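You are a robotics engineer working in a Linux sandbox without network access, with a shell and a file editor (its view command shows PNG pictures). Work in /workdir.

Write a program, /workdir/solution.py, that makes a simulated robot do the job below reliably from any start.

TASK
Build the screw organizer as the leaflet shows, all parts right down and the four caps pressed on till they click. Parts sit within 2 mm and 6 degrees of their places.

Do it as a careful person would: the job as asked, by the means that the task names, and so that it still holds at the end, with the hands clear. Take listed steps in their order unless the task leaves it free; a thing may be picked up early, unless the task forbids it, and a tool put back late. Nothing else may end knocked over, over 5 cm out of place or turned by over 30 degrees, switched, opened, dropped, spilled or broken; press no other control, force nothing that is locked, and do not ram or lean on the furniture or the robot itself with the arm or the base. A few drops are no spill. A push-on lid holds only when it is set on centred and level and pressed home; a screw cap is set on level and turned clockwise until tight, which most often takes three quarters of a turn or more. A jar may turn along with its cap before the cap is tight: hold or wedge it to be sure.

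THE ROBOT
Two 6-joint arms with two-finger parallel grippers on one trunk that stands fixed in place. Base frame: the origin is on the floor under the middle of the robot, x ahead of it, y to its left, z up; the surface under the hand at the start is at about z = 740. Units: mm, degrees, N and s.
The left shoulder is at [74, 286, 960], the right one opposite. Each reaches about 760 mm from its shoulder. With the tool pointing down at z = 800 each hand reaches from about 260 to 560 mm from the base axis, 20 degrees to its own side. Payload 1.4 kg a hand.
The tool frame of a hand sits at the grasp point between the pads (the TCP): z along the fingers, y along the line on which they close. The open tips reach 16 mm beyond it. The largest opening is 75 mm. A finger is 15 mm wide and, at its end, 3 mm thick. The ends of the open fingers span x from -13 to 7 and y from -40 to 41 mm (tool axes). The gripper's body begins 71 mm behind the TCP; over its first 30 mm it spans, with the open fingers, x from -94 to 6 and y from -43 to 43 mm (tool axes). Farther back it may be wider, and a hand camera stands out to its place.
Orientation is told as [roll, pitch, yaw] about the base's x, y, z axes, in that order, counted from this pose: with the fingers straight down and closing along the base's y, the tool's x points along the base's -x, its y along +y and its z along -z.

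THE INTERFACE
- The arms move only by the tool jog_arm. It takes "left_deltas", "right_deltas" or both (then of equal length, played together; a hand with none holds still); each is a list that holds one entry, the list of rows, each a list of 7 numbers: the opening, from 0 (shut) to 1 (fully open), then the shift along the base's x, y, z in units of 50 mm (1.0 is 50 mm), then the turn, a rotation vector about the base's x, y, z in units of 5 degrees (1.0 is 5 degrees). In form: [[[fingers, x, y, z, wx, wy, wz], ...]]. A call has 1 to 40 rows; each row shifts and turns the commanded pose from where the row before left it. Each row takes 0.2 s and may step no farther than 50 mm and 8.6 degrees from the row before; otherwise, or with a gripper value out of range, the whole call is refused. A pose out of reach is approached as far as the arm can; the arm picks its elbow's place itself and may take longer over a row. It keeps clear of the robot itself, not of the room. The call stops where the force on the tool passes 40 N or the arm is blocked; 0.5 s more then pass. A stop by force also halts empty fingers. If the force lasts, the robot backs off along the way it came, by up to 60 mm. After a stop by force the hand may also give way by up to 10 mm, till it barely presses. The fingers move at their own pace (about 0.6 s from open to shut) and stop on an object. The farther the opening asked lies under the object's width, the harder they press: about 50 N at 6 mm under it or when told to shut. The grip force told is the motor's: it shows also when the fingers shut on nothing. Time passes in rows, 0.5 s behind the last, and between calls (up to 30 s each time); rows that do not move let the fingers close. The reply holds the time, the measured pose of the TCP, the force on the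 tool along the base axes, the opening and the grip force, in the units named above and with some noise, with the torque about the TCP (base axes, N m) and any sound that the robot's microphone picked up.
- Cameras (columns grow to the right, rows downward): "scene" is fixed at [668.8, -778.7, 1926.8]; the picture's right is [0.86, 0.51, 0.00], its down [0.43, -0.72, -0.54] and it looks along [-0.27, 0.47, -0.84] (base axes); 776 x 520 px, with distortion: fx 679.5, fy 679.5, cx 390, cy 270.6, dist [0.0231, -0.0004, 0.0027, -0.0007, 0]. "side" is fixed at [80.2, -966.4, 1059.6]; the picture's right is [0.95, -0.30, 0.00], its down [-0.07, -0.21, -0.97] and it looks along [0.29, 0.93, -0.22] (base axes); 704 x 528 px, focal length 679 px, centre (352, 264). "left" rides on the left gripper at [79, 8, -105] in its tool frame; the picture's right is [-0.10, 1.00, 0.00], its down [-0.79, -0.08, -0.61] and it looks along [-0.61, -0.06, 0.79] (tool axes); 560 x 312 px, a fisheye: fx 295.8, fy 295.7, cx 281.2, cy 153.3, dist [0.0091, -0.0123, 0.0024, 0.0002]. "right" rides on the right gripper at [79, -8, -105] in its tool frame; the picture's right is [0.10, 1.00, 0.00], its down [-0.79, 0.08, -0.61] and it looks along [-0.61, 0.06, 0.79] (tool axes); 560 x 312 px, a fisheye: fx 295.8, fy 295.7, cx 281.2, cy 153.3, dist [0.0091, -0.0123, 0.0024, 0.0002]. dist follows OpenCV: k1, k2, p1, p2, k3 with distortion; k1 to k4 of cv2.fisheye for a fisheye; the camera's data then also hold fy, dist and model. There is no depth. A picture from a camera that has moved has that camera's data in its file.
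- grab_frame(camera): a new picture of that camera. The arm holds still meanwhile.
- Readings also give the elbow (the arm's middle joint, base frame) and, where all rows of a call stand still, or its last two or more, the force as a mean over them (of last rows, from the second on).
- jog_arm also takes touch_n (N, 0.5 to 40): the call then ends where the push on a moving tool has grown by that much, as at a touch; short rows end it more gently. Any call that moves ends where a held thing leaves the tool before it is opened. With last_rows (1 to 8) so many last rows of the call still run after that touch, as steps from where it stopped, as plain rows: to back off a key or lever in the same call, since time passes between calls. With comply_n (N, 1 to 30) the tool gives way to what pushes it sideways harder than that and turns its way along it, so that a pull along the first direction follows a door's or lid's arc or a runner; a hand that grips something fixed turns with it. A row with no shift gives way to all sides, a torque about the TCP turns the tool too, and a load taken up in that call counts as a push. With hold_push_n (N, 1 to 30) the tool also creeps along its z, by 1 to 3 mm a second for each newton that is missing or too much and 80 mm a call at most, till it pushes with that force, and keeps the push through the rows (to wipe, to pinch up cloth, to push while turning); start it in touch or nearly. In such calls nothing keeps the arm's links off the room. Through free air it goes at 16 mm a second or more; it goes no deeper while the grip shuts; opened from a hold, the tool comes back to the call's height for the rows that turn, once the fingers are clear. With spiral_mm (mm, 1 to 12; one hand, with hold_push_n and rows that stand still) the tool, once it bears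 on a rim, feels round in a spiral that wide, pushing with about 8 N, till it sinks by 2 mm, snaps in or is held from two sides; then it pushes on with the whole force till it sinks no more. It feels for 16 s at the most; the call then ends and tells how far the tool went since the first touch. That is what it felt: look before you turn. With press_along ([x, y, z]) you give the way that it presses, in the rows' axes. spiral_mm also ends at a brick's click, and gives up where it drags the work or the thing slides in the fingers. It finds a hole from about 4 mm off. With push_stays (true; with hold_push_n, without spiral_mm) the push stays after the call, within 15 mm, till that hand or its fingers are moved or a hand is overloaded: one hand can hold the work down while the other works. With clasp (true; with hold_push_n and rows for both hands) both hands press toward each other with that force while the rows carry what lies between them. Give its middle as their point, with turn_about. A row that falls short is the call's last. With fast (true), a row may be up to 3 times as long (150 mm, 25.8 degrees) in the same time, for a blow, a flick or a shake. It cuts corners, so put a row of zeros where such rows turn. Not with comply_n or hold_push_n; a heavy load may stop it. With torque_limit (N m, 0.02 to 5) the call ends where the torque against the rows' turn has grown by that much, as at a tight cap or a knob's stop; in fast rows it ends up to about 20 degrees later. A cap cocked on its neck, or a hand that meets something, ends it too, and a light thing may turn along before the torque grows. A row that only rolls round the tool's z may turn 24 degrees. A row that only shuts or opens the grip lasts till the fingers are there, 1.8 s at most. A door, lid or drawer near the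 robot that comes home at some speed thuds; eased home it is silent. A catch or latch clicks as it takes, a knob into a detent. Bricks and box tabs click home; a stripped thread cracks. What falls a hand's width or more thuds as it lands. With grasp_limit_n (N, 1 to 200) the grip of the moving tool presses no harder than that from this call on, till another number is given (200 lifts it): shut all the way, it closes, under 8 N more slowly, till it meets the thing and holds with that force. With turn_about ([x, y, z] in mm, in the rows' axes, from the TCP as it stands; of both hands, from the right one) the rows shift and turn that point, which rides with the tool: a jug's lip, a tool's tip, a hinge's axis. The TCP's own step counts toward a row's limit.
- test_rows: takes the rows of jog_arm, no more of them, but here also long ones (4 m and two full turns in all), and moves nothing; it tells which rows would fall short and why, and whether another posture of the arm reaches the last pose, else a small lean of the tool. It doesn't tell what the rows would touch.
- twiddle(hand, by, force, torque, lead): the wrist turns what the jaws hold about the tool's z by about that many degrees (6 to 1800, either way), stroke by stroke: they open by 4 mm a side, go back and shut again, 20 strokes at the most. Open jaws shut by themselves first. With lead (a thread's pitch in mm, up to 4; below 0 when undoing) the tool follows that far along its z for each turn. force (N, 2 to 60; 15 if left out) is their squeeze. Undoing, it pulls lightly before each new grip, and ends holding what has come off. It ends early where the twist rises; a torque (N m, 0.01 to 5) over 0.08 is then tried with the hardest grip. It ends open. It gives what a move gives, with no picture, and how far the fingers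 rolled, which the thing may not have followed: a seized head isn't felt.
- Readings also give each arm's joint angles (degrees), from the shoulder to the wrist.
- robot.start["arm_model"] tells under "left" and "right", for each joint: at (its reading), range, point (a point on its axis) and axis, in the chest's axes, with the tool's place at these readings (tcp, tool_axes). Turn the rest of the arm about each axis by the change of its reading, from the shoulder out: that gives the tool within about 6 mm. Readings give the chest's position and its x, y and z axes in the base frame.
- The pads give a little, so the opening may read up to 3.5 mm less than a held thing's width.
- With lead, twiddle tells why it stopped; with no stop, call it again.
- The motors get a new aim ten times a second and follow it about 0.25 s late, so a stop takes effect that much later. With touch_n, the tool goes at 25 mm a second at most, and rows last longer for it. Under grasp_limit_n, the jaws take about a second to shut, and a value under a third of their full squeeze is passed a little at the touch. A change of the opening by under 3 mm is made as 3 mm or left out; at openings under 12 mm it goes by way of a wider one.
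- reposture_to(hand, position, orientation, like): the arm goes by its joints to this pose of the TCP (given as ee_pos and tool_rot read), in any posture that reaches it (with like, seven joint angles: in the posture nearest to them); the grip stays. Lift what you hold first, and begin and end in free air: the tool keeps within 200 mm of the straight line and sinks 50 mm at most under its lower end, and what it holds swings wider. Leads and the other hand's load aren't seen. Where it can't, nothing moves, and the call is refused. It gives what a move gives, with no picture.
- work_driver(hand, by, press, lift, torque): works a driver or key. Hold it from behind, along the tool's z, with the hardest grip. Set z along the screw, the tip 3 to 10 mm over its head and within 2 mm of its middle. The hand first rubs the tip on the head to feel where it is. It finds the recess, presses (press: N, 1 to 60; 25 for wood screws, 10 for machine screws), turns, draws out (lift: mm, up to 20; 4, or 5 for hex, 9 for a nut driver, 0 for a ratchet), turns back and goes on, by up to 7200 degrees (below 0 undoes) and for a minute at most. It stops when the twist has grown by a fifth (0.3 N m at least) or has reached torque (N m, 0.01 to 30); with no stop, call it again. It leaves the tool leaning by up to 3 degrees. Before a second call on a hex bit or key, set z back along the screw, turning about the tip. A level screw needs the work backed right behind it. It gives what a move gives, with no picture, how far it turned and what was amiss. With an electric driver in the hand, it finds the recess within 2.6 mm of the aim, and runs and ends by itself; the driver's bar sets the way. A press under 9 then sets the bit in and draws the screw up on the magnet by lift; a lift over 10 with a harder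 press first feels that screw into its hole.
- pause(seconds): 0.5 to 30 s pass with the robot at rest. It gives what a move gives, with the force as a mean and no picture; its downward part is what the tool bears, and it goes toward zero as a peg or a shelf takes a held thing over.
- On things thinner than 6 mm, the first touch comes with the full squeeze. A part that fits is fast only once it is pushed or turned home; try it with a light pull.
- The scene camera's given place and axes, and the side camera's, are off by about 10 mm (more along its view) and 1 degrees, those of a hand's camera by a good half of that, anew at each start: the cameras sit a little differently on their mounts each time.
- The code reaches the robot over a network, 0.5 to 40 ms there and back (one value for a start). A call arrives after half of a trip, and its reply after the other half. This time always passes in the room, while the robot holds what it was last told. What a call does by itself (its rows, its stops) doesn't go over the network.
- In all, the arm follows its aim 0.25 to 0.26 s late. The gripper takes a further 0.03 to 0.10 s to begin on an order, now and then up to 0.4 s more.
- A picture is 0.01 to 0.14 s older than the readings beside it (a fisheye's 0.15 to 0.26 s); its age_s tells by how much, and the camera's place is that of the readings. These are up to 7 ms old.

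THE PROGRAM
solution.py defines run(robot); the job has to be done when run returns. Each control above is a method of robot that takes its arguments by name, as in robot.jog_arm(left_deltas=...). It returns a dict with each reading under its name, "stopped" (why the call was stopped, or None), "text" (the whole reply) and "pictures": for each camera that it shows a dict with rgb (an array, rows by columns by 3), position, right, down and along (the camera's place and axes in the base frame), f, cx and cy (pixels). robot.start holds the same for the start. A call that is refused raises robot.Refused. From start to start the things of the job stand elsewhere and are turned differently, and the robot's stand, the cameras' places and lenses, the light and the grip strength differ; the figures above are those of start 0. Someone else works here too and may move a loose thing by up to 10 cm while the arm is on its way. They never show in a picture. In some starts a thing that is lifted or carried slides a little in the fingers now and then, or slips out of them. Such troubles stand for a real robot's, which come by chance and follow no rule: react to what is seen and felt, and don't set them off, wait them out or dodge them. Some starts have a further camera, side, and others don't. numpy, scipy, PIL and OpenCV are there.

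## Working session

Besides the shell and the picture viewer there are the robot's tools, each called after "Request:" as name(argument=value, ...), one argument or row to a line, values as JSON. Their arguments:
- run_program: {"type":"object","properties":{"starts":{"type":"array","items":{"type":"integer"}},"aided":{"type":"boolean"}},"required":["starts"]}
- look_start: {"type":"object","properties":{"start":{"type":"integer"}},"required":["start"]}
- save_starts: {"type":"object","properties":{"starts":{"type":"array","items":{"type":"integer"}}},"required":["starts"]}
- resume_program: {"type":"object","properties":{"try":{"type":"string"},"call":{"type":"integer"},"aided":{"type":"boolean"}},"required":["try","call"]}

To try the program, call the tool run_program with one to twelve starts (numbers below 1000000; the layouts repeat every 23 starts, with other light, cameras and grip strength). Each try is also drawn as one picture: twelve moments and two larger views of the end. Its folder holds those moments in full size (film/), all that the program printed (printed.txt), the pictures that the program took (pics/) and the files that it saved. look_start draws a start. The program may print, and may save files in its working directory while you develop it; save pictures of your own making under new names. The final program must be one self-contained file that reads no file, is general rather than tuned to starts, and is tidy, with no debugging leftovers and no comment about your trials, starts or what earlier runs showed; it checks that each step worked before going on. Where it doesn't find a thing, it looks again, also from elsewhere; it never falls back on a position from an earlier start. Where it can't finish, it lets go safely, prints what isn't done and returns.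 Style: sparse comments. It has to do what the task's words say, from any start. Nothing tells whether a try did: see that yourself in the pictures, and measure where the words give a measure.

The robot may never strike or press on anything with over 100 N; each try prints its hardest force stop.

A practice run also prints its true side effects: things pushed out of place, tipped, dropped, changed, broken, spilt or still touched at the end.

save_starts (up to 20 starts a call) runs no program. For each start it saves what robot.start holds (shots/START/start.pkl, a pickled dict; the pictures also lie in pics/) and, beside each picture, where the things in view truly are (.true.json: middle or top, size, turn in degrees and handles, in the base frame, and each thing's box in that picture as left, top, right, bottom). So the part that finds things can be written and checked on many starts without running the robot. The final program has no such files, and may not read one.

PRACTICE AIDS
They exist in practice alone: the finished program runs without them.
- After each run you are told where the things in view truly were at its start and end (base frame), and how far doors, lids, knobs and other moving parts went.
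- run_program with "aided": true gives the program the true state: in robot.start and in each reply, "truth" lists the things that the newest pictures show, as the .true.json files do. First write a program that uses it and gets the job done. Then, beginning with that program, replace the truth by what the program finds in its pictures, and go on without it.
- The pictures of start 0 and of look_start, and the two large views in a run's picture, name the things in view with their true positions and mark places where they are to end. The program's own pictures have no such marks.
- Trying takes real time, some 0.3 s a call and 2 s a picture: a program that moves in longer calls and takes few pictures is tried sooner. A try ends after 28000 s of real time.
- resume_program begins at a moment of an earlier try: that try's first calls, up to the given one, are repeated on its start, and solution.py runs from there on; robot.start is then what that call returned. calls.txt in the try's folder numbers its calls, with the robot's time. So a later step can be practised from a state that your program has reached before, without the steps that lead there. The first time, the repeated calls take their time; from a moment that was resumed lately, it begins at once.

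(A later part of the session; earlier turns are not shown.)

```bash
cd /workdir && cat build.py && cat src/a_geom.py src/b_models.py
```

```text
import sys,glob
src=''.join(open(f).read() for f in sorted(glob.glob('/workdir/src/*.py')))
opts=dict(RESUME=None,STEPS=60,MINUTES=70,PLANS={})
for extra in sys.argv[1:]:
    if ':' in extra:
        k,v=extra.split(':')
        for s in k.split(','): opts['PLANS'][int(s)]=v
    elif '=' in extra: k,v=extra.split('='); opts[k]=int(v) if v.isdigit() else '/workdir/runs/'+v
    else: src+='\n\n'+open(f'/workdir/dev/{extra}.py').read()
src+='\n'+''.join(f'{k}={v!r}\n' for k,v in opts.items())
open('/workdir/solution.py','w').write(src)
compile(src,'solution.py','exec'); print(len(src.splitlines()),'lines')
"""Builds the screw organizer in the leaflet's order: posts, long dividers, cross dividers, walls, caps.

Positions are in the kit's frame: its origin lies on the table under the middle of the base, with z up.
"""
import collections
import functools
import itertools

import cv2
import numpy as np
from scipy.linalg import block_diag
from scipy.optimize import linear_sum_assignment
from scipy.spatial import ConvexHull, cKDTree
from scipy.spatial.transform import Rotation

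cv2.setNumThreads(1)

DEG = np.pi / 180
X, Y, Z = np.eye(3)
SIGNS = (-1, 1)
RANDOM = np.random.default_rng(0)


# ---------------------------------------------------------------- poses

def norm(v, **kw):
    return np.sqrt(np.square(v).sum(-1, **kw))


def unit(v):
    return v / (norm(v, keepdims=True) + 1e-12)


def pose(p=(0, 0, 0), w=(0, 0, 0)):
    """4x4 pose(s) from position(s) and rotation vector(s)."""
    p, w = np.broadcast_arrays(np.asarray(p, float), np.asarray(w, float))
    T = np.zeros(p.shape[:-1] + (4, 4))
    T[..., :3, :3] = Rotation.from_rotvec(np.array(w).reshape(-1, 3)).as_matrix().reshape(p.shape + (3,))
    T[..., :3, 3] = p
    T[..., 3, 3] = 1
    return T


def shift(axis, mm):
    return pose(np.multiply.outer(mm, axis))


def turn(axis, degrees):
    return pose(w=np.multiply.outer(np.asarray(degrees) * DEG, axis))


def frame(y, z, p):
    """Pose(s) at p with the given z axis and the y axis nearest to y."""
    y, z, p = np.broadcast_arrays(y, unit(np.asarray(z, float)), p)
    x = unit(np.cross(y, z))
    T = pose(p)
    T[..., :3, :3] = np.stack([x, np.cross(z, x), z], -1)
    return T


def inv(T):
    out = np.zeros_like(T)
    out[..., :3, :3] = np.swapaxes(T[..., :3, :3], -1, -2)
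    out[..., :3, 3] = -np.einsum('...ij,...j->...i', out[..., :3, :3], T[..., :3, 3])
    out[..., 3, 3] = 1
    return out


def move(T, points):
    return points @ np.swapaxes(T[..., :3, :3], -1, -2) + (T[:3, 3] if T.ndim == 2 else T[..., None, :3, 3])


def gap(A, B):
    """Shift and rotation vector that take pose B to pose A, in the outer axes."""
    R = A[..., :3, :3] @ np.swapaxes(B[..., :3, :3], -1, -2)
    w = Rotation.from_matrix(R.reshape(-1, 3, 3)).as_rotvec().reshape(R.shape[:-1])
    return np.concatenate([A[..., :3, 3] - B[..., :3, 3], w], -1)


def nudge(T, d):
    """The inverse of gap: T shifted by d[:3] and turned about its own origin by d[3:]."""
    d = np.asarray(d, float)
    out = pose(w=d[..., 3:]) @ T
    out[..., :3, 3] = T[..., :3, 3] + d[..., :3]
    return out


def apart(A, B):
    d = gap(A, B)
    return norm(d[..., :3]), norm(d[..., 3:]) / DEG


def spread(mm, degrees, T=np.eye(4)):
    """Covariance of a pose change, from its standard deviations in the axes of T."""
    R = np.kron(np.eye(2), T[:3, :3])
    return R * np.r_[np.broadcast_to(mm, 3), np.broadcast_to(degrees, 3) * DEG] ** 2 @ R.T


def grid(*axes):
    return np.stack(np.meshgrid(*axes, indexing='ij'), -1).reshape(-1, len(axes)).astype(float)


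def products(A, B):
    return (A[:, None] @ B[None]).reshape(-1, 4, 4)


# ---------------------------------------------------------------- solids

TABLE, MAT, PINE, CHERRY, WALNUT, BLACK, UNKNOWN = range(7)
TABLE_TOP = np.array([[-200, -430], [175, 440]])


class Piece:
    """A convex piece of a solid; a cut one is taken out of the others."""

    def __init__(self, corners, material, cut=False, round_side=False):
        self.corners = np.array(corners, float)
        self.material, self.cut, self.round_side = material, cut, round_side
        hull = ConvexHull(self.corners)
        _, first, face = np.unique(np.round(hull.equations, 4) + 0.0, axis=0, return_index=True, return_inverse=True)
        face = face.ravel()
        self.normals, self.offsets = hull.equations[first, :3], -hull.equations[first, 3]
        self.triangles, self.facing = self.corners[hull.simplices], hull.equations[:, :3]
        self.lines = sorted({tuple(sorted(np.delete(hull.simplices[i], k))) for i in range(len(face)) for k in range(3)
                             if face[hull.neighbors[i, k]] != face[i]})

    def holds(self, points, margin=0):
        return (points @ self.normals.T < self.offsets + margin).all(-1)

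    def span(self, origin, rays):
        """Where the rays enter and leave the piece, and through which faces."""
        rate = self.normals.astype(np.float32) @ rays.T
        rate[rate == 0] = 1e-12
        t = (self.offsets - self.normals @ origin).astype(np.float32)[:, None] / rate
        near, far = np.where(rate < 0, t, -np.inf), np.where(rate > 0, t, np.inf)
        return near.max(0), far.min(0), near, far


def box(xs, ys, zs, material, cut=False):
    return Piece(list(itertools.product(xs, ys, zs)), material, cut)


def rod(x, y, radii, zs, material, cut=False):
    n = 32 if np.max(radii) > 8 else 16
    rings = zip(np.broadcast_to(radii, len(zs)) / (1 - (np.pi / n) ** 2 / 3), zs)
    return Piece([(x + r * np.cos(a), y + r * np.sin(a), z) for r, z in rings for a in np.arange(n) * 2 * np.pi / n],
                 material, cut, True)


def span(half, centre=0):
    return centre - half, centre + half


class Solid:
    def __init__(self, *pieces):
        self.adds = [p for p in pieces if not p.cut]
        self.cuts = [p for p in pieces if p.cut]
        self.corners = np.vstack([p.corners for p in self.adds])
        self.low, self.high = self.corners.min(0), self.corners.max(0)
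        self.centre, self.radius = (self.low + self.high) / 2, norm(self.high - self.low) / 2

    def holds(self, points, margin=0):
        inside = np.any([p.holds(points, margin) for p in self.adds], 0)
        for p in self.cuts:
            inside &= ~p.holds(points, -margin)
        return inside

    @functools.lru_cache(None)
    def skin(self, step):
        """Points about a step apart all over the solid, corners first."""
        points = [self.corners]
        for a, b, c in np.vstack([p.triangles for p in self.adds]):
            n = int(max(norm(b - a), norm(c - a), norm(c - b)) / step * 1.5) + 2
            u = grid(*[np.linspace(0, 1, n)] * 2)
            points.append(a + u[u.sum(1) < 1.001] @ np.array([b - a, c - a]))
        points = np.vstack(points)
        return points[np.unique(np.round(points / step), axis=0, return_index=True)[1]]

    @functools.lru_cache(None)
    def patches(self, count):
        """Points that share out the surface evenly, with their area vectors."""
        a, b, c = np.vstack([p.triangles for p in self.adds]).transpose(1, 0, 2)
        area = norm(np.cross(b - a, c - a)) / 2
        k = np.arange(count) + 0.5
        i = np.searchsorted(np.cumsum(area), k / count * area.sum())
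        u, v = np.sqrt(k * 0.7548777 % 1)[:, None], (k * 0.5698403 % 1)[:, None]
        points, facing = a[i] + u * (b[i] - a[i] + v * (c[i] - b[i])), np.vstack([p.facing for p in self.adds])[i]
        outside = ~self.holds(points + 0.2 * facing)
        return points[outside], facing[outside] * area.sum() / count

    def edges(self):
        """A point for each millimetre of true edge: position, direction, rank for thinning, if on a round side, edge."""
        points, ways, soft, edge = [], [], [], []
        for piece in self.adds + self.cuts:
            for a, b in piece.corners[np.array(piece.lines)]:
                n = max(1, int(round(norm(b - a))))
                points.append(a + np.outer((np.arange(n) + 0.5) / n, b - a))
                ways.append(np.tile(unit(b - a), (n, 1)))
                soft.append(np.full(n, piece.round_side and abs(unit(b - a)[2]) > 0.1))
                edge.append(np.full(n, len(edge) - len(edge) % (6 if piece.round_side and n < 4 else 1)))
        points, ways, soft, edge = map(np.concatenate, (points, ways, soft, edge))
        u = unit(np.cross(ways, np.where(abs(ways[:, 2:]) > 0.9, X, Z)))
        v = np.cross(ways, u)
        count = sum(self.holds(points + 0.2 * (np.cos(a) * u + np.sin(a) * v)).astype(int)
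                    for a in (np.arange(8) + 0.5) * np.pi / 4)
        keep = (count % 4 != 0) | soft | (self.adds[0].material == BLACK)
        rank = np.arange(len(points)) * 0.6180339887 % 1
        return points[keep], ways[keep], rank[keep], soft[keep], edge[keep]

    def cast(self, origin, rays):
        """Depth of the first hit of each ray, its material, its normal and whether it lies in a recess."""
        n = len(rays)
        depth, material = np.full(n, np.inf, np.float32), np.zeros(n, int)
        normal, recess = np.zeros((n, 3), np.float32), np.zeros(n, bool)
        cuts = None
        for piece in self.adds:
            t, end, near, _ = piece.span(origin, rays)
            i = np.flatnonzero((t < end) & (t > 0) & (t < depth))
            if not len(i):
                continue
            t, end, face, deep = t[i], end[i], piece.normals[near[:, i].argmax(0)], np.zeros(len(i), bool)
            if cuts is None:
                cuts = [p.span(origin, rays) for p in self.cuts]
            for p, (t0, t1, _, far) in zip(self.cuts, cuts):
                k = np.flatnonzero((t0[i] <= t + 0.01) & (t < t1[i]))
                t[k], face[k], deep[k] = t1[i[k]], -p.normals[far[:, i[k]].argmin(0)], True
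            ok = (t < end - 0.01) & (t < depth[i])
            i = i[ok]
            depth[i], material[i], normal[i], recess[i] = t[ok], piece.material, face[ok], deep[ok]
        return depth, material, normal, recess


class Body:
    def __init__(self, solid, T=np.eye(4)):
        self.solid, self.T = solid, T


class Hits:
    """What a bundle of rays from one point meets first among some bodies and the table."""

    def __init__(self, bodies, origin, rays):
        n = len(rays)
        self.depth = np.where(rays[:, 2] < -1e-3, -origin[2] / np.minimum(rays[:, 2], -1e-3), 1e5)
        spot = origin[:2] + rays[:, :2] * self.depth[:, None]
        self.material = np.where(((spot > TABLE_TOP[0]) & (spot < TABLE_TOP[1])).all(1), TABLE, UNKNOWN)
        self.normal = np.tile(Z, (n, 1))
        self.recess, self.body = np.zeros(n, bool), np.full(n, -1)
        for k, body in enumerate(bodies):
            to = move(body.T, body.solid.centre) - origin
            excess = to @ to - body.solid.radius ** 2
            i = np.flatnonzero(rays @ to > np.sqrt(excess)) if excess > 0 else np.arange(n)
            if not len(i):
                continue
            R = body.T[:3, :3]
            depth, material, normal, recess = body.solid.cast((origin - body.T[:3, 3]) @ R, np.float32(rays[i] @ R))
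            ok = depth < self.depth[i]
            i = i[ok]
            self.depth[i], self.material[i], self.recess[i], self.body[i] = depth[ok], material[ok], recess[ok], k
            self.normal[i] = normal[ok] @ R.T


# ---------------------------------------------------------------- the gripper, in its tool frame

def finger(sign, *sections):
    """A finger with its pad at y = 0, from cross-sections (z, x from, x to, y from, y to)."""
    rings = [[(x, sign * y, z) for x in (x0, x1) for y in (y0, y1)] for z, x0, x1, y0, y1 in sections]
    return Solid(*[Piece(a + b, BLACK) for a, b in zip(rings, rings[1:])])


FULL_OPEN = 75
FINGER_SEEN = {s: finger(s, (12.7, -5.7, 7.15, -0.4, 1.85), (-14.85, -31.2, 7.95, 0.85, 6.4),
                         (-55.1, -61.7, 8.45, 2.4, 22.65), (-62, -61.7, 8.45, 2.4, 22.65)) for s in SIGNS}
FINGER = {s: finger(s, (16, -6, 6, 0, 3), (-15, -33, 8, 0, 6.5), (-40, -60, 8, 2, 17), (-53, -94, 8, 2, 22),
                    (-64, -94, 8, 2, 23)) for s in SIGNS}
PALM = Solid(box((-96, 8), span(50), (-86, -64), BLACK), box((-97, -14), span(31), (-104, -86), BLACK),
             box((-75, -14), span(31), (-195, -104), BLACK), box((-14, 70), span(15), (-131, -113), BLACK),
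             Piece([(x, y, z) for x, z in ((89, -97), (69, -113), (85, -134), (105, -118)) for y in span(22)], BLACK))
LINKS = (Solid(box(span(38), span(38), (-20, 290), UNKNOWN)), Solid(box(span(36), span(34), (-20, 270), UNKNOWN)),
         Solid(box((-95, -28), span(33), span(33), BLACK), box((-85, 34), span(36), (-105, -30), BLACK)))


def gripper(T, opening, fingers=FINGER):
    return [Body(fingers[s], T @ shift(Y, s * opening / 2)) for s in SIGNS] + [Body(PALM, T)]


def finger_points(opening):
    """Points on both fingers, for one opening or several."""
    return np.concatenate([FINGER[s].skin(6) + np.multiply.outer(s * opening / 2, Y)[..., None, :] for s in SIGNS], -2)


# ---------------------------------------------------------------- the kit

MAT_Z, BASE_Z, GROOVE_Z = 9, 27, 23
STOCK = (-87, -29, 29, 87)
CORNERS = ((-70, -100), (70, -100), (70, 100), (-70, 100))
GROOVE_X, NOTCH_Y, RACK_Y, HOLDER_Y = 22.5, 33.2, 310, 168


def fixed_kit():
    def block(xs, ys, top, *cuts):
        return Body(Solid(box(xs, ys, (MAT_Z, top), PINE), *cuts))

    bodies = [Body(Solid(box(span(114.8), span(415), (0, MAT_Z), MAT))),
              block(span(87.8), span(117.8), BASE_Z,
                    *[box(span(7.45, x), span(7.45, y), (BASE_Z - 13, BASE_Z), PINE, True) for x, y in CORNERS],
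                    *[box(span(3.8, s * GROOVE_X), span(96.5), (GROOVE_Z, BASE_Z), PINE, True) for s in SIGNS]),
              block(span(103.7), span(17.8, HOLDER_Y), 22,
                    *[box(span(8.1, x), span(8.1, HOLDER_Y), (MAT_Z, 22), PINE, True) for x in STOCK]),
              block(span(103.7), span(15, -HOLDER_Y), 19,
                    *[rod(x, -HOLDER_Y, 4.5, (MAT_Z, 19), PINE, True) for x in STOCK])]
    for s in SIGNS:
        bodies += [block(span(5, s * 95), span(49.2), 16.2), block(span(39.3), span(5, s * 125), 16.2)]
        for y in (RACK_Y + s * 45, -RACK_Y + s * 54):
            bodies.append(block(span(99.8), span(6.8, y), 22.8,
                                *[box(span(4.2, x), span(6.8, y), (MAT_Z, 22.8), PINE, True) for x in STOCK]))
    return bodies


KIT = fixed_kit()


class Kind:
    """A kind of part; twins are the turns that leave it looking the same.

    On its way into a site it passes rims at the given heights, where its keys must be in line with its
    mates to within play (along and across).
    """

    def __init__(self, name, solid, twins, sites, pinches, stock, mate, rims, keys, play):
        self.name, self.solid, self.twins, self.pinches, self.mate, self.rims = name, solid, twins, pinches, mate, rims
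        self.material = solid.adds[0].material
        self.sites = [pose(p) @ turn(Z, yaw) for p, yaw in sites]
        self.keys, self.play = np.array(keys, float), np.array(play)
        self.stock = [pose([x, y, MAT_Z - solid.low[2]]) @ turn(Z, 90) for x, y in stock]

    def foot(self, T):
        return T @ shift(Z, self.solid.low[2])

    def slack(self, site):
        """The covariance, about its foot, of a part that rests in a site."""
        along, across = 0.6 * self.play
        swing = across / self.solid.high[0] / DEG
        return spread((along, across, 0.2), (0.6, min(swing, 0.6), swing), site)

    def grasps(self):
        """Tool poses in the part's frame, the part's width between the pads, and a cost for a weak hold."""
        pad = np.insert(grid(np.arange(-29, 7, 2), np.arange(-13, 16, 2)), 1, 0, 1)
        pad = pad[FINGER[1].holds(pad + 0.5 * Y)]
        found = []
        for axis, width, anchors, backs in self.pinches:
            ways = move(turn(axis, np.arange(0, 360, 7.5)), np.roll(axis, 1)[None])[:, 0]
            G = np.array([(way, anchor - back * way) for anchor in anchors for way in ways for back in backs])
            G = frame(axis, G[:, 0], G[:, 1])
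            area = np.min([self.solid.holds(move(G, pad + s * (width / 2 - 0.5) * Y)).sum(1) for s in SIGNS], 0) * 4
            ok = (area >= 30) & (move(inv(G), self.solid.corners)[..., 2].min(1) > -52)
            cost = 25 / area[ok] + (norm(G[ok, :2, 3]) / 70) ** 2 + 2 * (width > 60)
            found.append((G[ok], np.full(ok.sum(), float(width)), cost))
        return [np.concatenate(column) for column in zip(*found)]


def panel(name, material, length, height, notches, sites, stock, mate, rims, play, key=None):
    a, h = length / 2, height / 2
    solid = Solid(box(span(a), span(3), span(h), material),
                  *[box(span(3.85, x), span(3), zs, material, True) for x, zs in notches])
    along = np.linspace(10 - a, a - 10, int(length / 12))
    rim = np.vstack([grid(along, [0], (8 - h, h - 8)), grid((8 - a, a - 8), [0], (-8, 8))])
    twins = turn(Z, (0, 180)) if notches else products(turn(Z, (0, 180)), turn(X, (0, 180)))
    pinches = [(Y, 6, rim, (0, 6))] + [(s * Z, height, grid(along[1::2], [0], [0]), (13.7, 16)) for s in SIGNS]
    return Kind(name, solid, twins, sites, pinches, stock, mate, rims, grid(span(key or a), [0], [-h]), play)


POST = Kind('corner post',
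            Solid(box(span(12), span(12), (-23, 35), WALNUT), box(span(7), span(7), (-35, -23), WALNUT),
                  box((6, 12), span(3.5), (-23, 35), WALNUT, True), box(span(3.5), (6, 12), (-23, 35), WALNUT, True),
                  rod(0, 0, 4, (23, 35), WALNUT, True)),
            turn(Z, [0]), [((x, y, BASE_Z + 23), 90 * k) for k, (x, y) in enumerate(CORNERS)],
            [(axis, 24, grid([0], [0], (29, 20, 8, -4, -15)), (0, 7)) for axis in (X, Y, -X, -Y)]
            + [(s * Z, 70, [np.zeros(3)], (6, 10)) for s in SIGNS], [], None, [12],
            grid(span(7), span(7), [-35]), (0.5, 0.5))
LONG_DIVIDER = panel('long divider', CHERRY, 191, 56, [(s * NOTCH_Y, (1.5, 28)) for s in SIGNS],
                     [((s * GROOVE_X, 0, GROOVE_Z + 28), 90) for s in SIGNS], [(x, -RACK_Y) for x in STOCK[2:]],
                     None, [4], (1, 0.8))
CROSS_DIVIDER = panel('cross divider', CHERRY, 131, 52, [(s * GROOVE_X, (-26, 1)) for s in SIGNS],
                      [((0, s * NOTCH_Y, BASE_Z + 26), 0) for s in SIGNS], [(x, -RACK_Y) for x in STOCK[:2]],
                      LONG_DIVIDER, [52, 25.5], (0.85, 0.85), GROOVE_X)
LONG_WALL = panel('long wall', PINE, 187, 57, [], [((s * 70, 0, BASE_Z + 28.5), 90) for s in SIGNS],
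                  [(x, RACK_Y) for x in STOCK[2:]], POST, [58, 58], (2, 0.5))
SHORT_WALL = panel('short wall', PINE, 127, 57, [], [((0, s * 100, BASE_Z + 28.5), 0) for s in SIGNS],
                   [(x, RACK_Y) for x in STOCK[:2]], POST, [58, 58], (2, 0.5))
CAP = Kind('cap', Solid(rod(0, 0, (15, 15, 11.5), (-6, 5, 8), WALNUT), rod(0, 0, 3.3, (-14, -6), WALNUT)),
           turn(Z, np.arange(0, 360, 15)), [((x, y, BASE_Z + 58 + 6), 0) for x, y in CORNERS],
           [(s * Y, 30, [np.zeros(3)], (5, 8, 11, 14)) for s in SIGNS], [], POST, [8], [(0, 0, -14)], (0.7, 0.7))
WALLS = (LONG_WALL, SHORT_WALL)
ORDER = (POST, LONG_DIVIDER, CROSS_DIVIDER, *WALLS, CAP)


class Part(Body):
    """One loose part. T is None while it is not known where it is; site is its place once it is set in."""

    def __init__(self, kind, T=None):
        super().__init__(kind.solid, T)
        self.kind, self.site, self.held, self.clicked, self.fails = kind, None, False, False, 0
        self.views, self.certain = [], T is not None

    def settle(self, fit, views):
        """Takes the pose found in some pictures."""
        self.T, self.views = fit.T, seeing(views, self.kind, fit.T)
        self.certain = fit.quality > 0.55 and fit.lead > 22 and len(self.views) > 1
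```

```bash
cd /workdir && cat src/c_vision.py
```

```text
# ---------------------------------------------------------------- pictures

ALBEDO = np.array([[180, 176, 170], [84, 96, 86], [200, 176, 128], [165, 95, 58], [128, 86, 66], [25, 25, 26],
                   [130, 125, 120]], float)
# Log red over green, log green over blue and log green of each material, against those of lit pine.
LIT = np.array([[-.07, -.18, .05], [-.16, -.13, -.55], [0, 0, .1], [.29, .16, -.3], [.2, .01, -.6], [-.11, -.24, -1.1]])
SHADED = np.array([[-.04, -.12, -.8], [-.15, -.1, -1.4], [.08, .2, -1], [.42, .42, -1.4], [.3, .18, -1.7], [-.08, -.2, -3]])
TINT_SD = np.array([0.04, 0.06, 0.2])
GAMMA, EDGE_SHRINK = 1.6, 0.2


def sample(image, pixels):
    pixels = np.asarray(pixels, np.float32)
    flat = pixels.reshape(-1, 2)
    flat = np.vstack([flat, np.zeros((256 - len(flat) % 256, 2), np.float32)]).reshape(-1, 256, 2)
    out = cv2.remap(image, flat, None, cv2.INTER_LINEAR, borderMode=cv2.BORDER_REPLICATE)
    return out.reshape((-1,) + image.shape[2:])[:pixels.size // 2].reshape(pixels.shape[:-1] + image.shape[2:])


class View:
    """A picture with its lens. T is the camera's pose; robot holds the arms' bodies in the camera's frame."""

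    def __init__(self, picture):
        rgb = np.float32(picture['rgb'][..., :3])
        self.size = np.array(rgb.shape[1::-1])
        self.f = np.array([picture['f'], picture.get('fy', picture['f'])], float)
        self.c = np.array([picture['cx'], picture['cy']], float)
        self.fisheye = picture.get('model') == 'fisheye'
        self.k = np.r_[np.asarray(picture.get('dist', []), float), np.zeros(5)][:5]
        self.T = self.told = frame(picture['down'], picture['along'], picture['position'])
        self.robot, self.placed, self.cov = [], True, spread(0.5, 0.03)
        grey = rgb[::4, ::4].mean(2)
        self.smooth = cv2.GaussianBlur(rgb, (0, 0), 0.6) * np.float32(120 / np.percentile(grey, 68))
        self.cast = np.array([0.13, 0.25, 5.0])

    def _bend(self, xy):
        r2 = (xy ** 2).sum(-1, keepdims=True)
        k = self.k
        if self.fisheye:
            return xy * (1 + r2 * (k[0] + r2 * (k[1] + r2 * (k[2] + r2 * k[3]))))
        r2 = np.minimum(r2, 2.0)
        return xy * (1 + r2 * (k[0] + r2 * (k[1] + r2 * k[4])) + 2 * (xy @ k[[3, 2]])[..., None]) + r2 * k[[3, 2]]

    def project(self, points, T=None):
        p = move(inv(self.T if T is None else T), points)
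        if self.fisheye:
            r = norm(p[..., :2], keepdims=True) + 1e-9
            xy = p[..., :2] / r * np.minimum(np.arctan2(r, p[..., 2:]), 1.5)
        else:
            xy = p[..., :2] / np.maximum(p[..., 2:], 1e-3)
        return self._bend(xy) * self.f + self.c

    def rays(self, pixels):
        goal = (pixels - self.c) / self.f
        xy = goal.copy()
        for _ in range(4):
            xy += goal - self._bend(xy)
        if self.fisheye:
            r = norm(xy, keepdims=True) + 1e-9
            d = np.concatenate([xy / r * np.sin(r), np.cos(r)], -1)
        else:
            d = unit(np.concatenate([xy, np.ones_like(xy[..., :1])], -1))
        return d @ self.T[:3, :3].T

    def shows(self, pixels, margin=2):
        return ((pixels >= margin) & (pixels <= self.size - 1 - margin)).all(-1)

    @property
    def eye(self):
        return self.T[:3, 3]

    @property
    def blockers(self):
        return [Body(b.solid, self.T @ b.T) for b in self.robot]

    @blockers.setter
    def blockers(self, bodies):
        self.robot = [Body(b.solid, inv(self.T) @ b.T) for b in bodies]

    def doubt(self, cov):
        """How many pixels the picture may be off for a covariance of the camera's pose."""
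        points = self.eye + 300 * self.rays(self.size * grid((0.2, 0.8), (0.2, 0.6)))
        moved = self.project(points, nudge(self.T, np.linalg.cholesky(cov).T)) - self.project(points)
        return np.sqrt((moved ** 2).sum(0).mean())

    def hits(self, bodies, pixels):
        return Hits(list(bodies) + self.blockers, self.eye, self.rays(pixels))

    def tint(self, pixels):
        r, g, b = np.moveaxis(np.log(sample(self.smooth, pixels) + 4), -1, 0)
        return np.stack([r - g, g - b, g], -1) - self.cast

    def tune(self, bodies):
        """Takes the colour cast and exposure from the upward faces of what is known to be in view."""
        pixels = grid(*[np.arange(4, n, 10) for n in self.size])
        hits = self.hits(bodies, pixels)
        ok = (hits.material <= PINE) & (hits.normal[:, 2] > 0.9) & ~hits.recess
        if ok.sum() > 15:
            self.cast = self.cast + np.median(self.tint(pixels[ok]) - LIT[hits.material[ok]], 0) + [0, 0, 0.1]

    def odds(self, pixels):
        """How well the colour at each pixel fits each material."""
        tint = np.float32(self.tint(pixels) / TINT_SD)
        fits = np.full(tint.shape[:-1] + (UNKNOWN + 1,), 0.005, np.float32)
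        for m, (lit, way) in enumerate(zip(np.float32(LIT / TINT_SD), np.float32((SHADED - LIT) / TINT_SD))):
            off = tint - lit
            off -= np.clip(off @ way / (way @ way), 0, 1)[..., None] * way
            fits[..., m] = (1 + (off * off).sum(-1) / 6) ** -4
        return fits / fits.sum(-1, keepdims=True)


# ---------------------------------------------------------------- fitting models to picture edges

class Outline:
    """The visible edges of some bodies in one view, each point with the picture's edges found across it.

    share is a point's weight: those on one edge have a part of their error in common.
    """

    def __init__(self, view, bodies, others, pivot, reach, spacing):
        rows = []
        for k, body in enumerate(bodies):
            near = max(norm(move(body.T, body.solid.centre) - view.eye) - body.solid.radius, 60)
            p, w, r, s, e = (a[body.solid.edges[2] < view.f[0] / near / spacing * 1.3] for a in body.solid.edges)
            rows.append((move(body.T, p), w @ body.T[:3, :3].T, r, s, e + 1000 * k, np.full(len(p), k)))
        P, ways, ranks, soft, edge, owner = map(np.concatenate, zip(*rows))
        u = view.project(P)
        along = view.project(P + ways * 0.1) - u
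        keep = view.shows(u, 4) & (ranks < norm(along) * 10 / spacing)
        P, u, along, owner, soft, edge = (a[keep] for a in (P, u, unit(along), owner, soft, edge))
        n = along[:, ::-1] * [1, -1]
        beside = np.vstack([u - 0.4 * n, u + 0.4 * n])
        hits = view.hits(list(bodies) + list(others), beside)
        off_face = ((view.eye + view.rays(beside) * hits.depth[:, None] - np.vstack([P, P])) * hits.normal).sum(1)
        up = hits.normal[:, 2]
        light = (0.68 + np.where(up > 0, 0.32, 0.25) * up) * np.where(hits.recess, 0.62, 1)
        colour, material, depth, body, normal = (a.reshape((2, len(P)) + a.shape[1:]) for a in (
            ALBEDO[hits.material] * light[:, None], hits.material, hits.depth, hits.body, hits.normal))
        distance = norm(P - view.eye)
        slack = 0.5 + 5 * distance / view.f[0]
        own = ((abs(depth - distance) < slack) | (abs(off_face).reshape(2, -1) < 0.05)) & (body == owner)
        black = bodies[0].solid.adds[0].material == BLACK
        keep = own.any(0) & (own | (depth > distance - slack)).all(0) & ((material == BLACK).sum(0) == black)
        keep &= ~(own.all(0) & (soft | ((normal[0] * normal[1]).sum(1) > 0.9) & (colour[0] == colour[1]).all(1)))
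        self.points, self.pixels, self.normals = P[keep], u[keep], n[keep]
        self.material, self.contrast = material[:, keep], (colour[1] - colour[0])[keep]
        self.border = self.material[0] != self.material[1]
        self.sure = black | self.border & (self.material != UNKNOWN).all(0)
        self.worth = np.where(self.sure, 1, 0.5 * self.border)
        self.share = np.where(self.border, 1, 0.5) / (1 + 0.3 * np.bincount(edge[keep])[edge[keep]])
        self.slope = np.stack([((view.project(self.points + 0.1 * a) - self.pixels) * self.normals).sum(1) * 10
                               for a in (X, Y, Z)], 1)
        self.J = self.about(pivot)
        self._search(view, reach)
        self.offset += EDGE_SHRINK * (own[0, keep].astype(int) - own[1, keep])[:, None] * (not black)

    def about(self, pivot):
        """Pixels across the edge for a shift of the bodies and a turn about the pivot."""
        return np.hstack([self.slope, np.cross(self.points - pivot, self.slope)])

    def _search(self, view, reach):
        s = np.arange(-reach - 2, reach + 2.01, 0.5)
        u, n = self.pixels[:, None], self.normals[:, None]
        line = u + s[:, None] * n
        profile = sum(sample(view.smooth, line + k * n[..., ::-1] * [1, -1]) for k in (-1.2, 0, 1.2)) / 3
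        if reach <= 5:
            level = profile.mean(1, keepdims=True) + 1
            profile = level * (profile / level) ** GAMMA / GAMMA
        step, grey = profile[:, 3:] - profile[:, :-3], unit(profile[:, 3:] + profile[:, :-3])
        s = (s[3:] + s[:-3]) / 2
        light = (step * grey).sum(-1, keepdims=True) * grey
        step = light + (step - light) * np.float32(np.where(self.border, 3, 1))[:, None, None]
        against = np.einsum('nsc,nc->ns', step - 0.4 * self.border[:, None, None] * light, self.contrast) < 0
        r = norm(step) * ~(against & (self.sure | ~self.border & (norm(self.contrast) > 25))[:, None])
        peak = (r[:, 1:-1] > r[:, :-2]) & (r[:, 1:-1] >= r[:, 2:]) & view.shows(line[:, 2:-3], 2)
        strength = np.where(peak, r[:, 1:-1], 0)
        best = np.argsort(-strength, 1)[:, :2 + int(reach) // 5]
        rows = np.arange(len(r))[:, None]
        a, b, c = r[rows, best], r[rows, best + 1], r[rows, best + 2]
        self.offset = s[best + 1] + np.clip(0.25 * (a - c) / np.minimum(a - 2 * b + c, -1e-6), -0.5, 0.5)
        strength = strength[rows, best]
        self.weight = np.clip((strength - 4) / 12, 0, 1) * np.where(self.sure, 1, 0.6)[:, None]
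        self.weight *= np.sqrt(np.maximum(strength, 0) / np.maximum(strength[:, :1], 1))
        for material, k in zip(self.material, (-2.2, 2.2)):
            odds = view.odds(u + (self.offset[..., None] + k) * n)[rows[:, 0], :, material]
            self.weight *= np.where(material[:, None] == UNKNOWN, 1, np.minimum(0.3 + 3 * odds, 1))

    def match(self, d, sigma):
        """For a model shift d: each point's nearest picture edge and how far it is trusted."""
        w = self.weight * np.exp(-0.5 * ((self.offset - (self.J @ d)[:, None]) / sigma) ** 2)
        total = w.sum(1)
        return (w * self.offset).sum(1) / (total + 1e-9), total / (total + 0.12)

    def support(self, ds, sigma):
        moved = np.float32(self.J @ ds.T)
        best = np.zeros_like(moved)
        for o, w in zip(np.float32(self.offset.T), np.float32(self.weight.T)):
            np.maximum(best, w[:, None] * np.maximum(1 - ((moved - o[:, None]) / (2 * sigma)) ** 2, 0), out=best)
        return best.sum(0)


def settle(outlines, prior, cov, sigmas, d):
    """Robust least squares for one pose change; returns it with the information from the edges."""
    pull = np.linalg.inv(cov)
    for sigma in sigmas:
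        H, g = np.zeros_like(cov), np.zeros_like(d)
        for o in outlines:
            target, w = o.match(d, sigma)
            w = w * o.share * 2.5 / sigma ** 2
            H += o.J.T @ (o.J * w[:, None])
            g += o.J.T @ (w * target)
        d = np.linalg.solve(H + pull, g + pull @ prior)
    return d, H


class Fit:
    """A pose refined from the prior (T, cov). outline(T, reach) gives the edges; each stage is a reach in pixels."""

    def __init__(self, prior, cov, outline, stages, tries=0, start=None):
        T = prior if start is None else start
        if tries:
            T = nudge(T, self._rough(outline(T, stages[0]), cov, stages[0], tries))
            stages = stages[1:]
        for reach in stages:
            outlines = outline(T, reach)
            fine = max(reach / 10, 0.6)
            d, self.information = settle(outlines, gap(prior, T), cov,
                                         [*np.geomspace(max(reach / 2.5, 0.8), fine, 6), fine, fine], np.zeros(6))
            T = nudge(T, d)
        self.T = T
        self.cov = np.linalg.inv(self.information + np.linalg.inv(cov))
        found = np.concatenate([o.match(d, 0.8)[1] for o in outlines])
        worth = np.concatenate([o.worth for o in outlines])
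        self.count, self.quality = worth.sum(), found @ worth / (worth.sum() + 5)
        self.score = (found - 0.2 - 0.25 * worth).sum()

    @staticmethod
    def _rough(outlines, cov, reach, tries):
        sigma = max(reach / 11, 1)
        ds = RANDOM.normal(size=(tries, 6)) @ np.linalg.cholesky(cov).T
        ds = ds[np.argsort(-sum(o.support(ds, sigma) for o in outlines))[:2 + tries // 200]]
        ds = np.array([settle(outlines, np.zeros(6), cov, sigma * np.geomspace(1.5, 0.5, 7), d)[0] for d in ds])
        return ds[np.argmax(sum(o.support(ds, sigma / 2) for o in outlines))]


def fit_camera(view, prior, cov, bodies, others, stages, tries=0, start=None):
    def outline(T, reach):
        view.T = T
        o = Outline(view, bodies, others, view.eye, reach, 3 + reach / 5)
        o.J = -o.J
        return [o]

    fit = Fit(prior, cov, outline, stages, tries, start)
    view.T = fit.T
    return fit


def fit_bodies(build, T, cov, views, others, stages, tries=0):
    """Fits the pose T of whatever build(T) gives."""
    def outline(T, reach):
        return [Outline(view, build(T), others, T[:3, 3], reach, 2 + reach / 8) for view in views]

    return Fit(T, cov, outline, stages, tries)


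def fit_part(solid, *args):
    return fit_bodies(lambda T: [Body(solid, T)], *args)


def lever(origin, point):
    """How a pose change told about an origin is told about another point."""
    L = np.eye(6)
    L[:3, 3:] = np.cross(np.eye(3), point - origin).T
    return L


class Bundle:
    """Fits some bodies together with the cameras that see them; the first body rides with the first camera.

    Each body comes with a pivot, the pose expected of it and the covariance of that about the pivot.
    """

    def __init__(self, bodies, pivots, expected, covs, views, others):
        self.bodies, self.pivots, self.expected, self.views, self.others = bodies, pivots, expected, views, others
        self.prior = block_diag(*covs, *[view.cov for view in views])
        self.count = len(bodies)

    def change(self, k, point):
        """How the unknowns move the body k, told about a point."""
        J = np.zeros((6, len(self.prior) // 6, 6))
        J[:, k] = lever(self.pivots[k], point)
        if k == 0:
            J[:, self.count] = lever(self.views[0].eye, point)
        return J.reshape(6, -1)

    def outlines(self, reach):
        found = []
        for (k, body), (j, view) in itertools.product(enumerate(self.bodies), enumerate(self.views)):
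            o = Outline(view, [body], [b for b in self.bodies if b is not body] + self.others, view.eye, reach, 2.2)
            J = o.J @ self.change(k, view.eye)
            J[:, 6 * (self.count + j):][:, :6] -= o.J
            o.J = J
            found.append(o)
        return found

    def foresee(self):
        """The covariance that pictures from these views would leave."""
        H = sum(o.J.T @ (o.J * (5 * o.share * np.where(o.sure, 1, 0.4))[:, None]) for o in self.outlines(1))
        return np.linalg.inv(H + np.linalg.inv(self.prior))

    def fit(self):
        """Moves bodies and cameras to their best poses; gives each body's share of edges found."""
        wanted = np.concatenate([np.linalg.solve(lever(pivot, body.T[:3, 3]), gap(T, body.T))
                                 for body, pivot, T in zip(self.bodies, self.pivots, self.expected)] + [np.zeros(6)] * len(self.views))
        for reach in (4, 2.5):
            outlines = self.outlines(reach)
            d, _ = settle(outlines, wanted, self.prior, [*np.geomspace(reach / 2.5, 0.6, 5), 0.6], 0 * wanted)
            wanted = wanted - d
            for k, body in enumerate(self.bodies):
                body.T = nudge(body.T, self.change(k, body.T[:3, 3]) @ d)
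            for view, step in zip(self.views, d.reshape(-1, 6)[self.count:]):
                view.T = nudge(view.T, step)
        found, worth = np.array([(o.match(d, 0.8)[1] @ o.worth, o.worth.sum()) for o in outlines]).reshape(self.count, -1, 2).sum(1).T
        return found / (worth + 5)


def stages_for(pixels):
    """Search reaches and the number of trial poses for a doubt of so many pixels."""
    reach = float(np.clip(3 * pixels + 2.5, 3, 45))
    return [reach] + [r for r in (12, 5, 2.5) if r < reach * 0.7 or r < 3], int(reach * 40) if reach > 7 else 0
```

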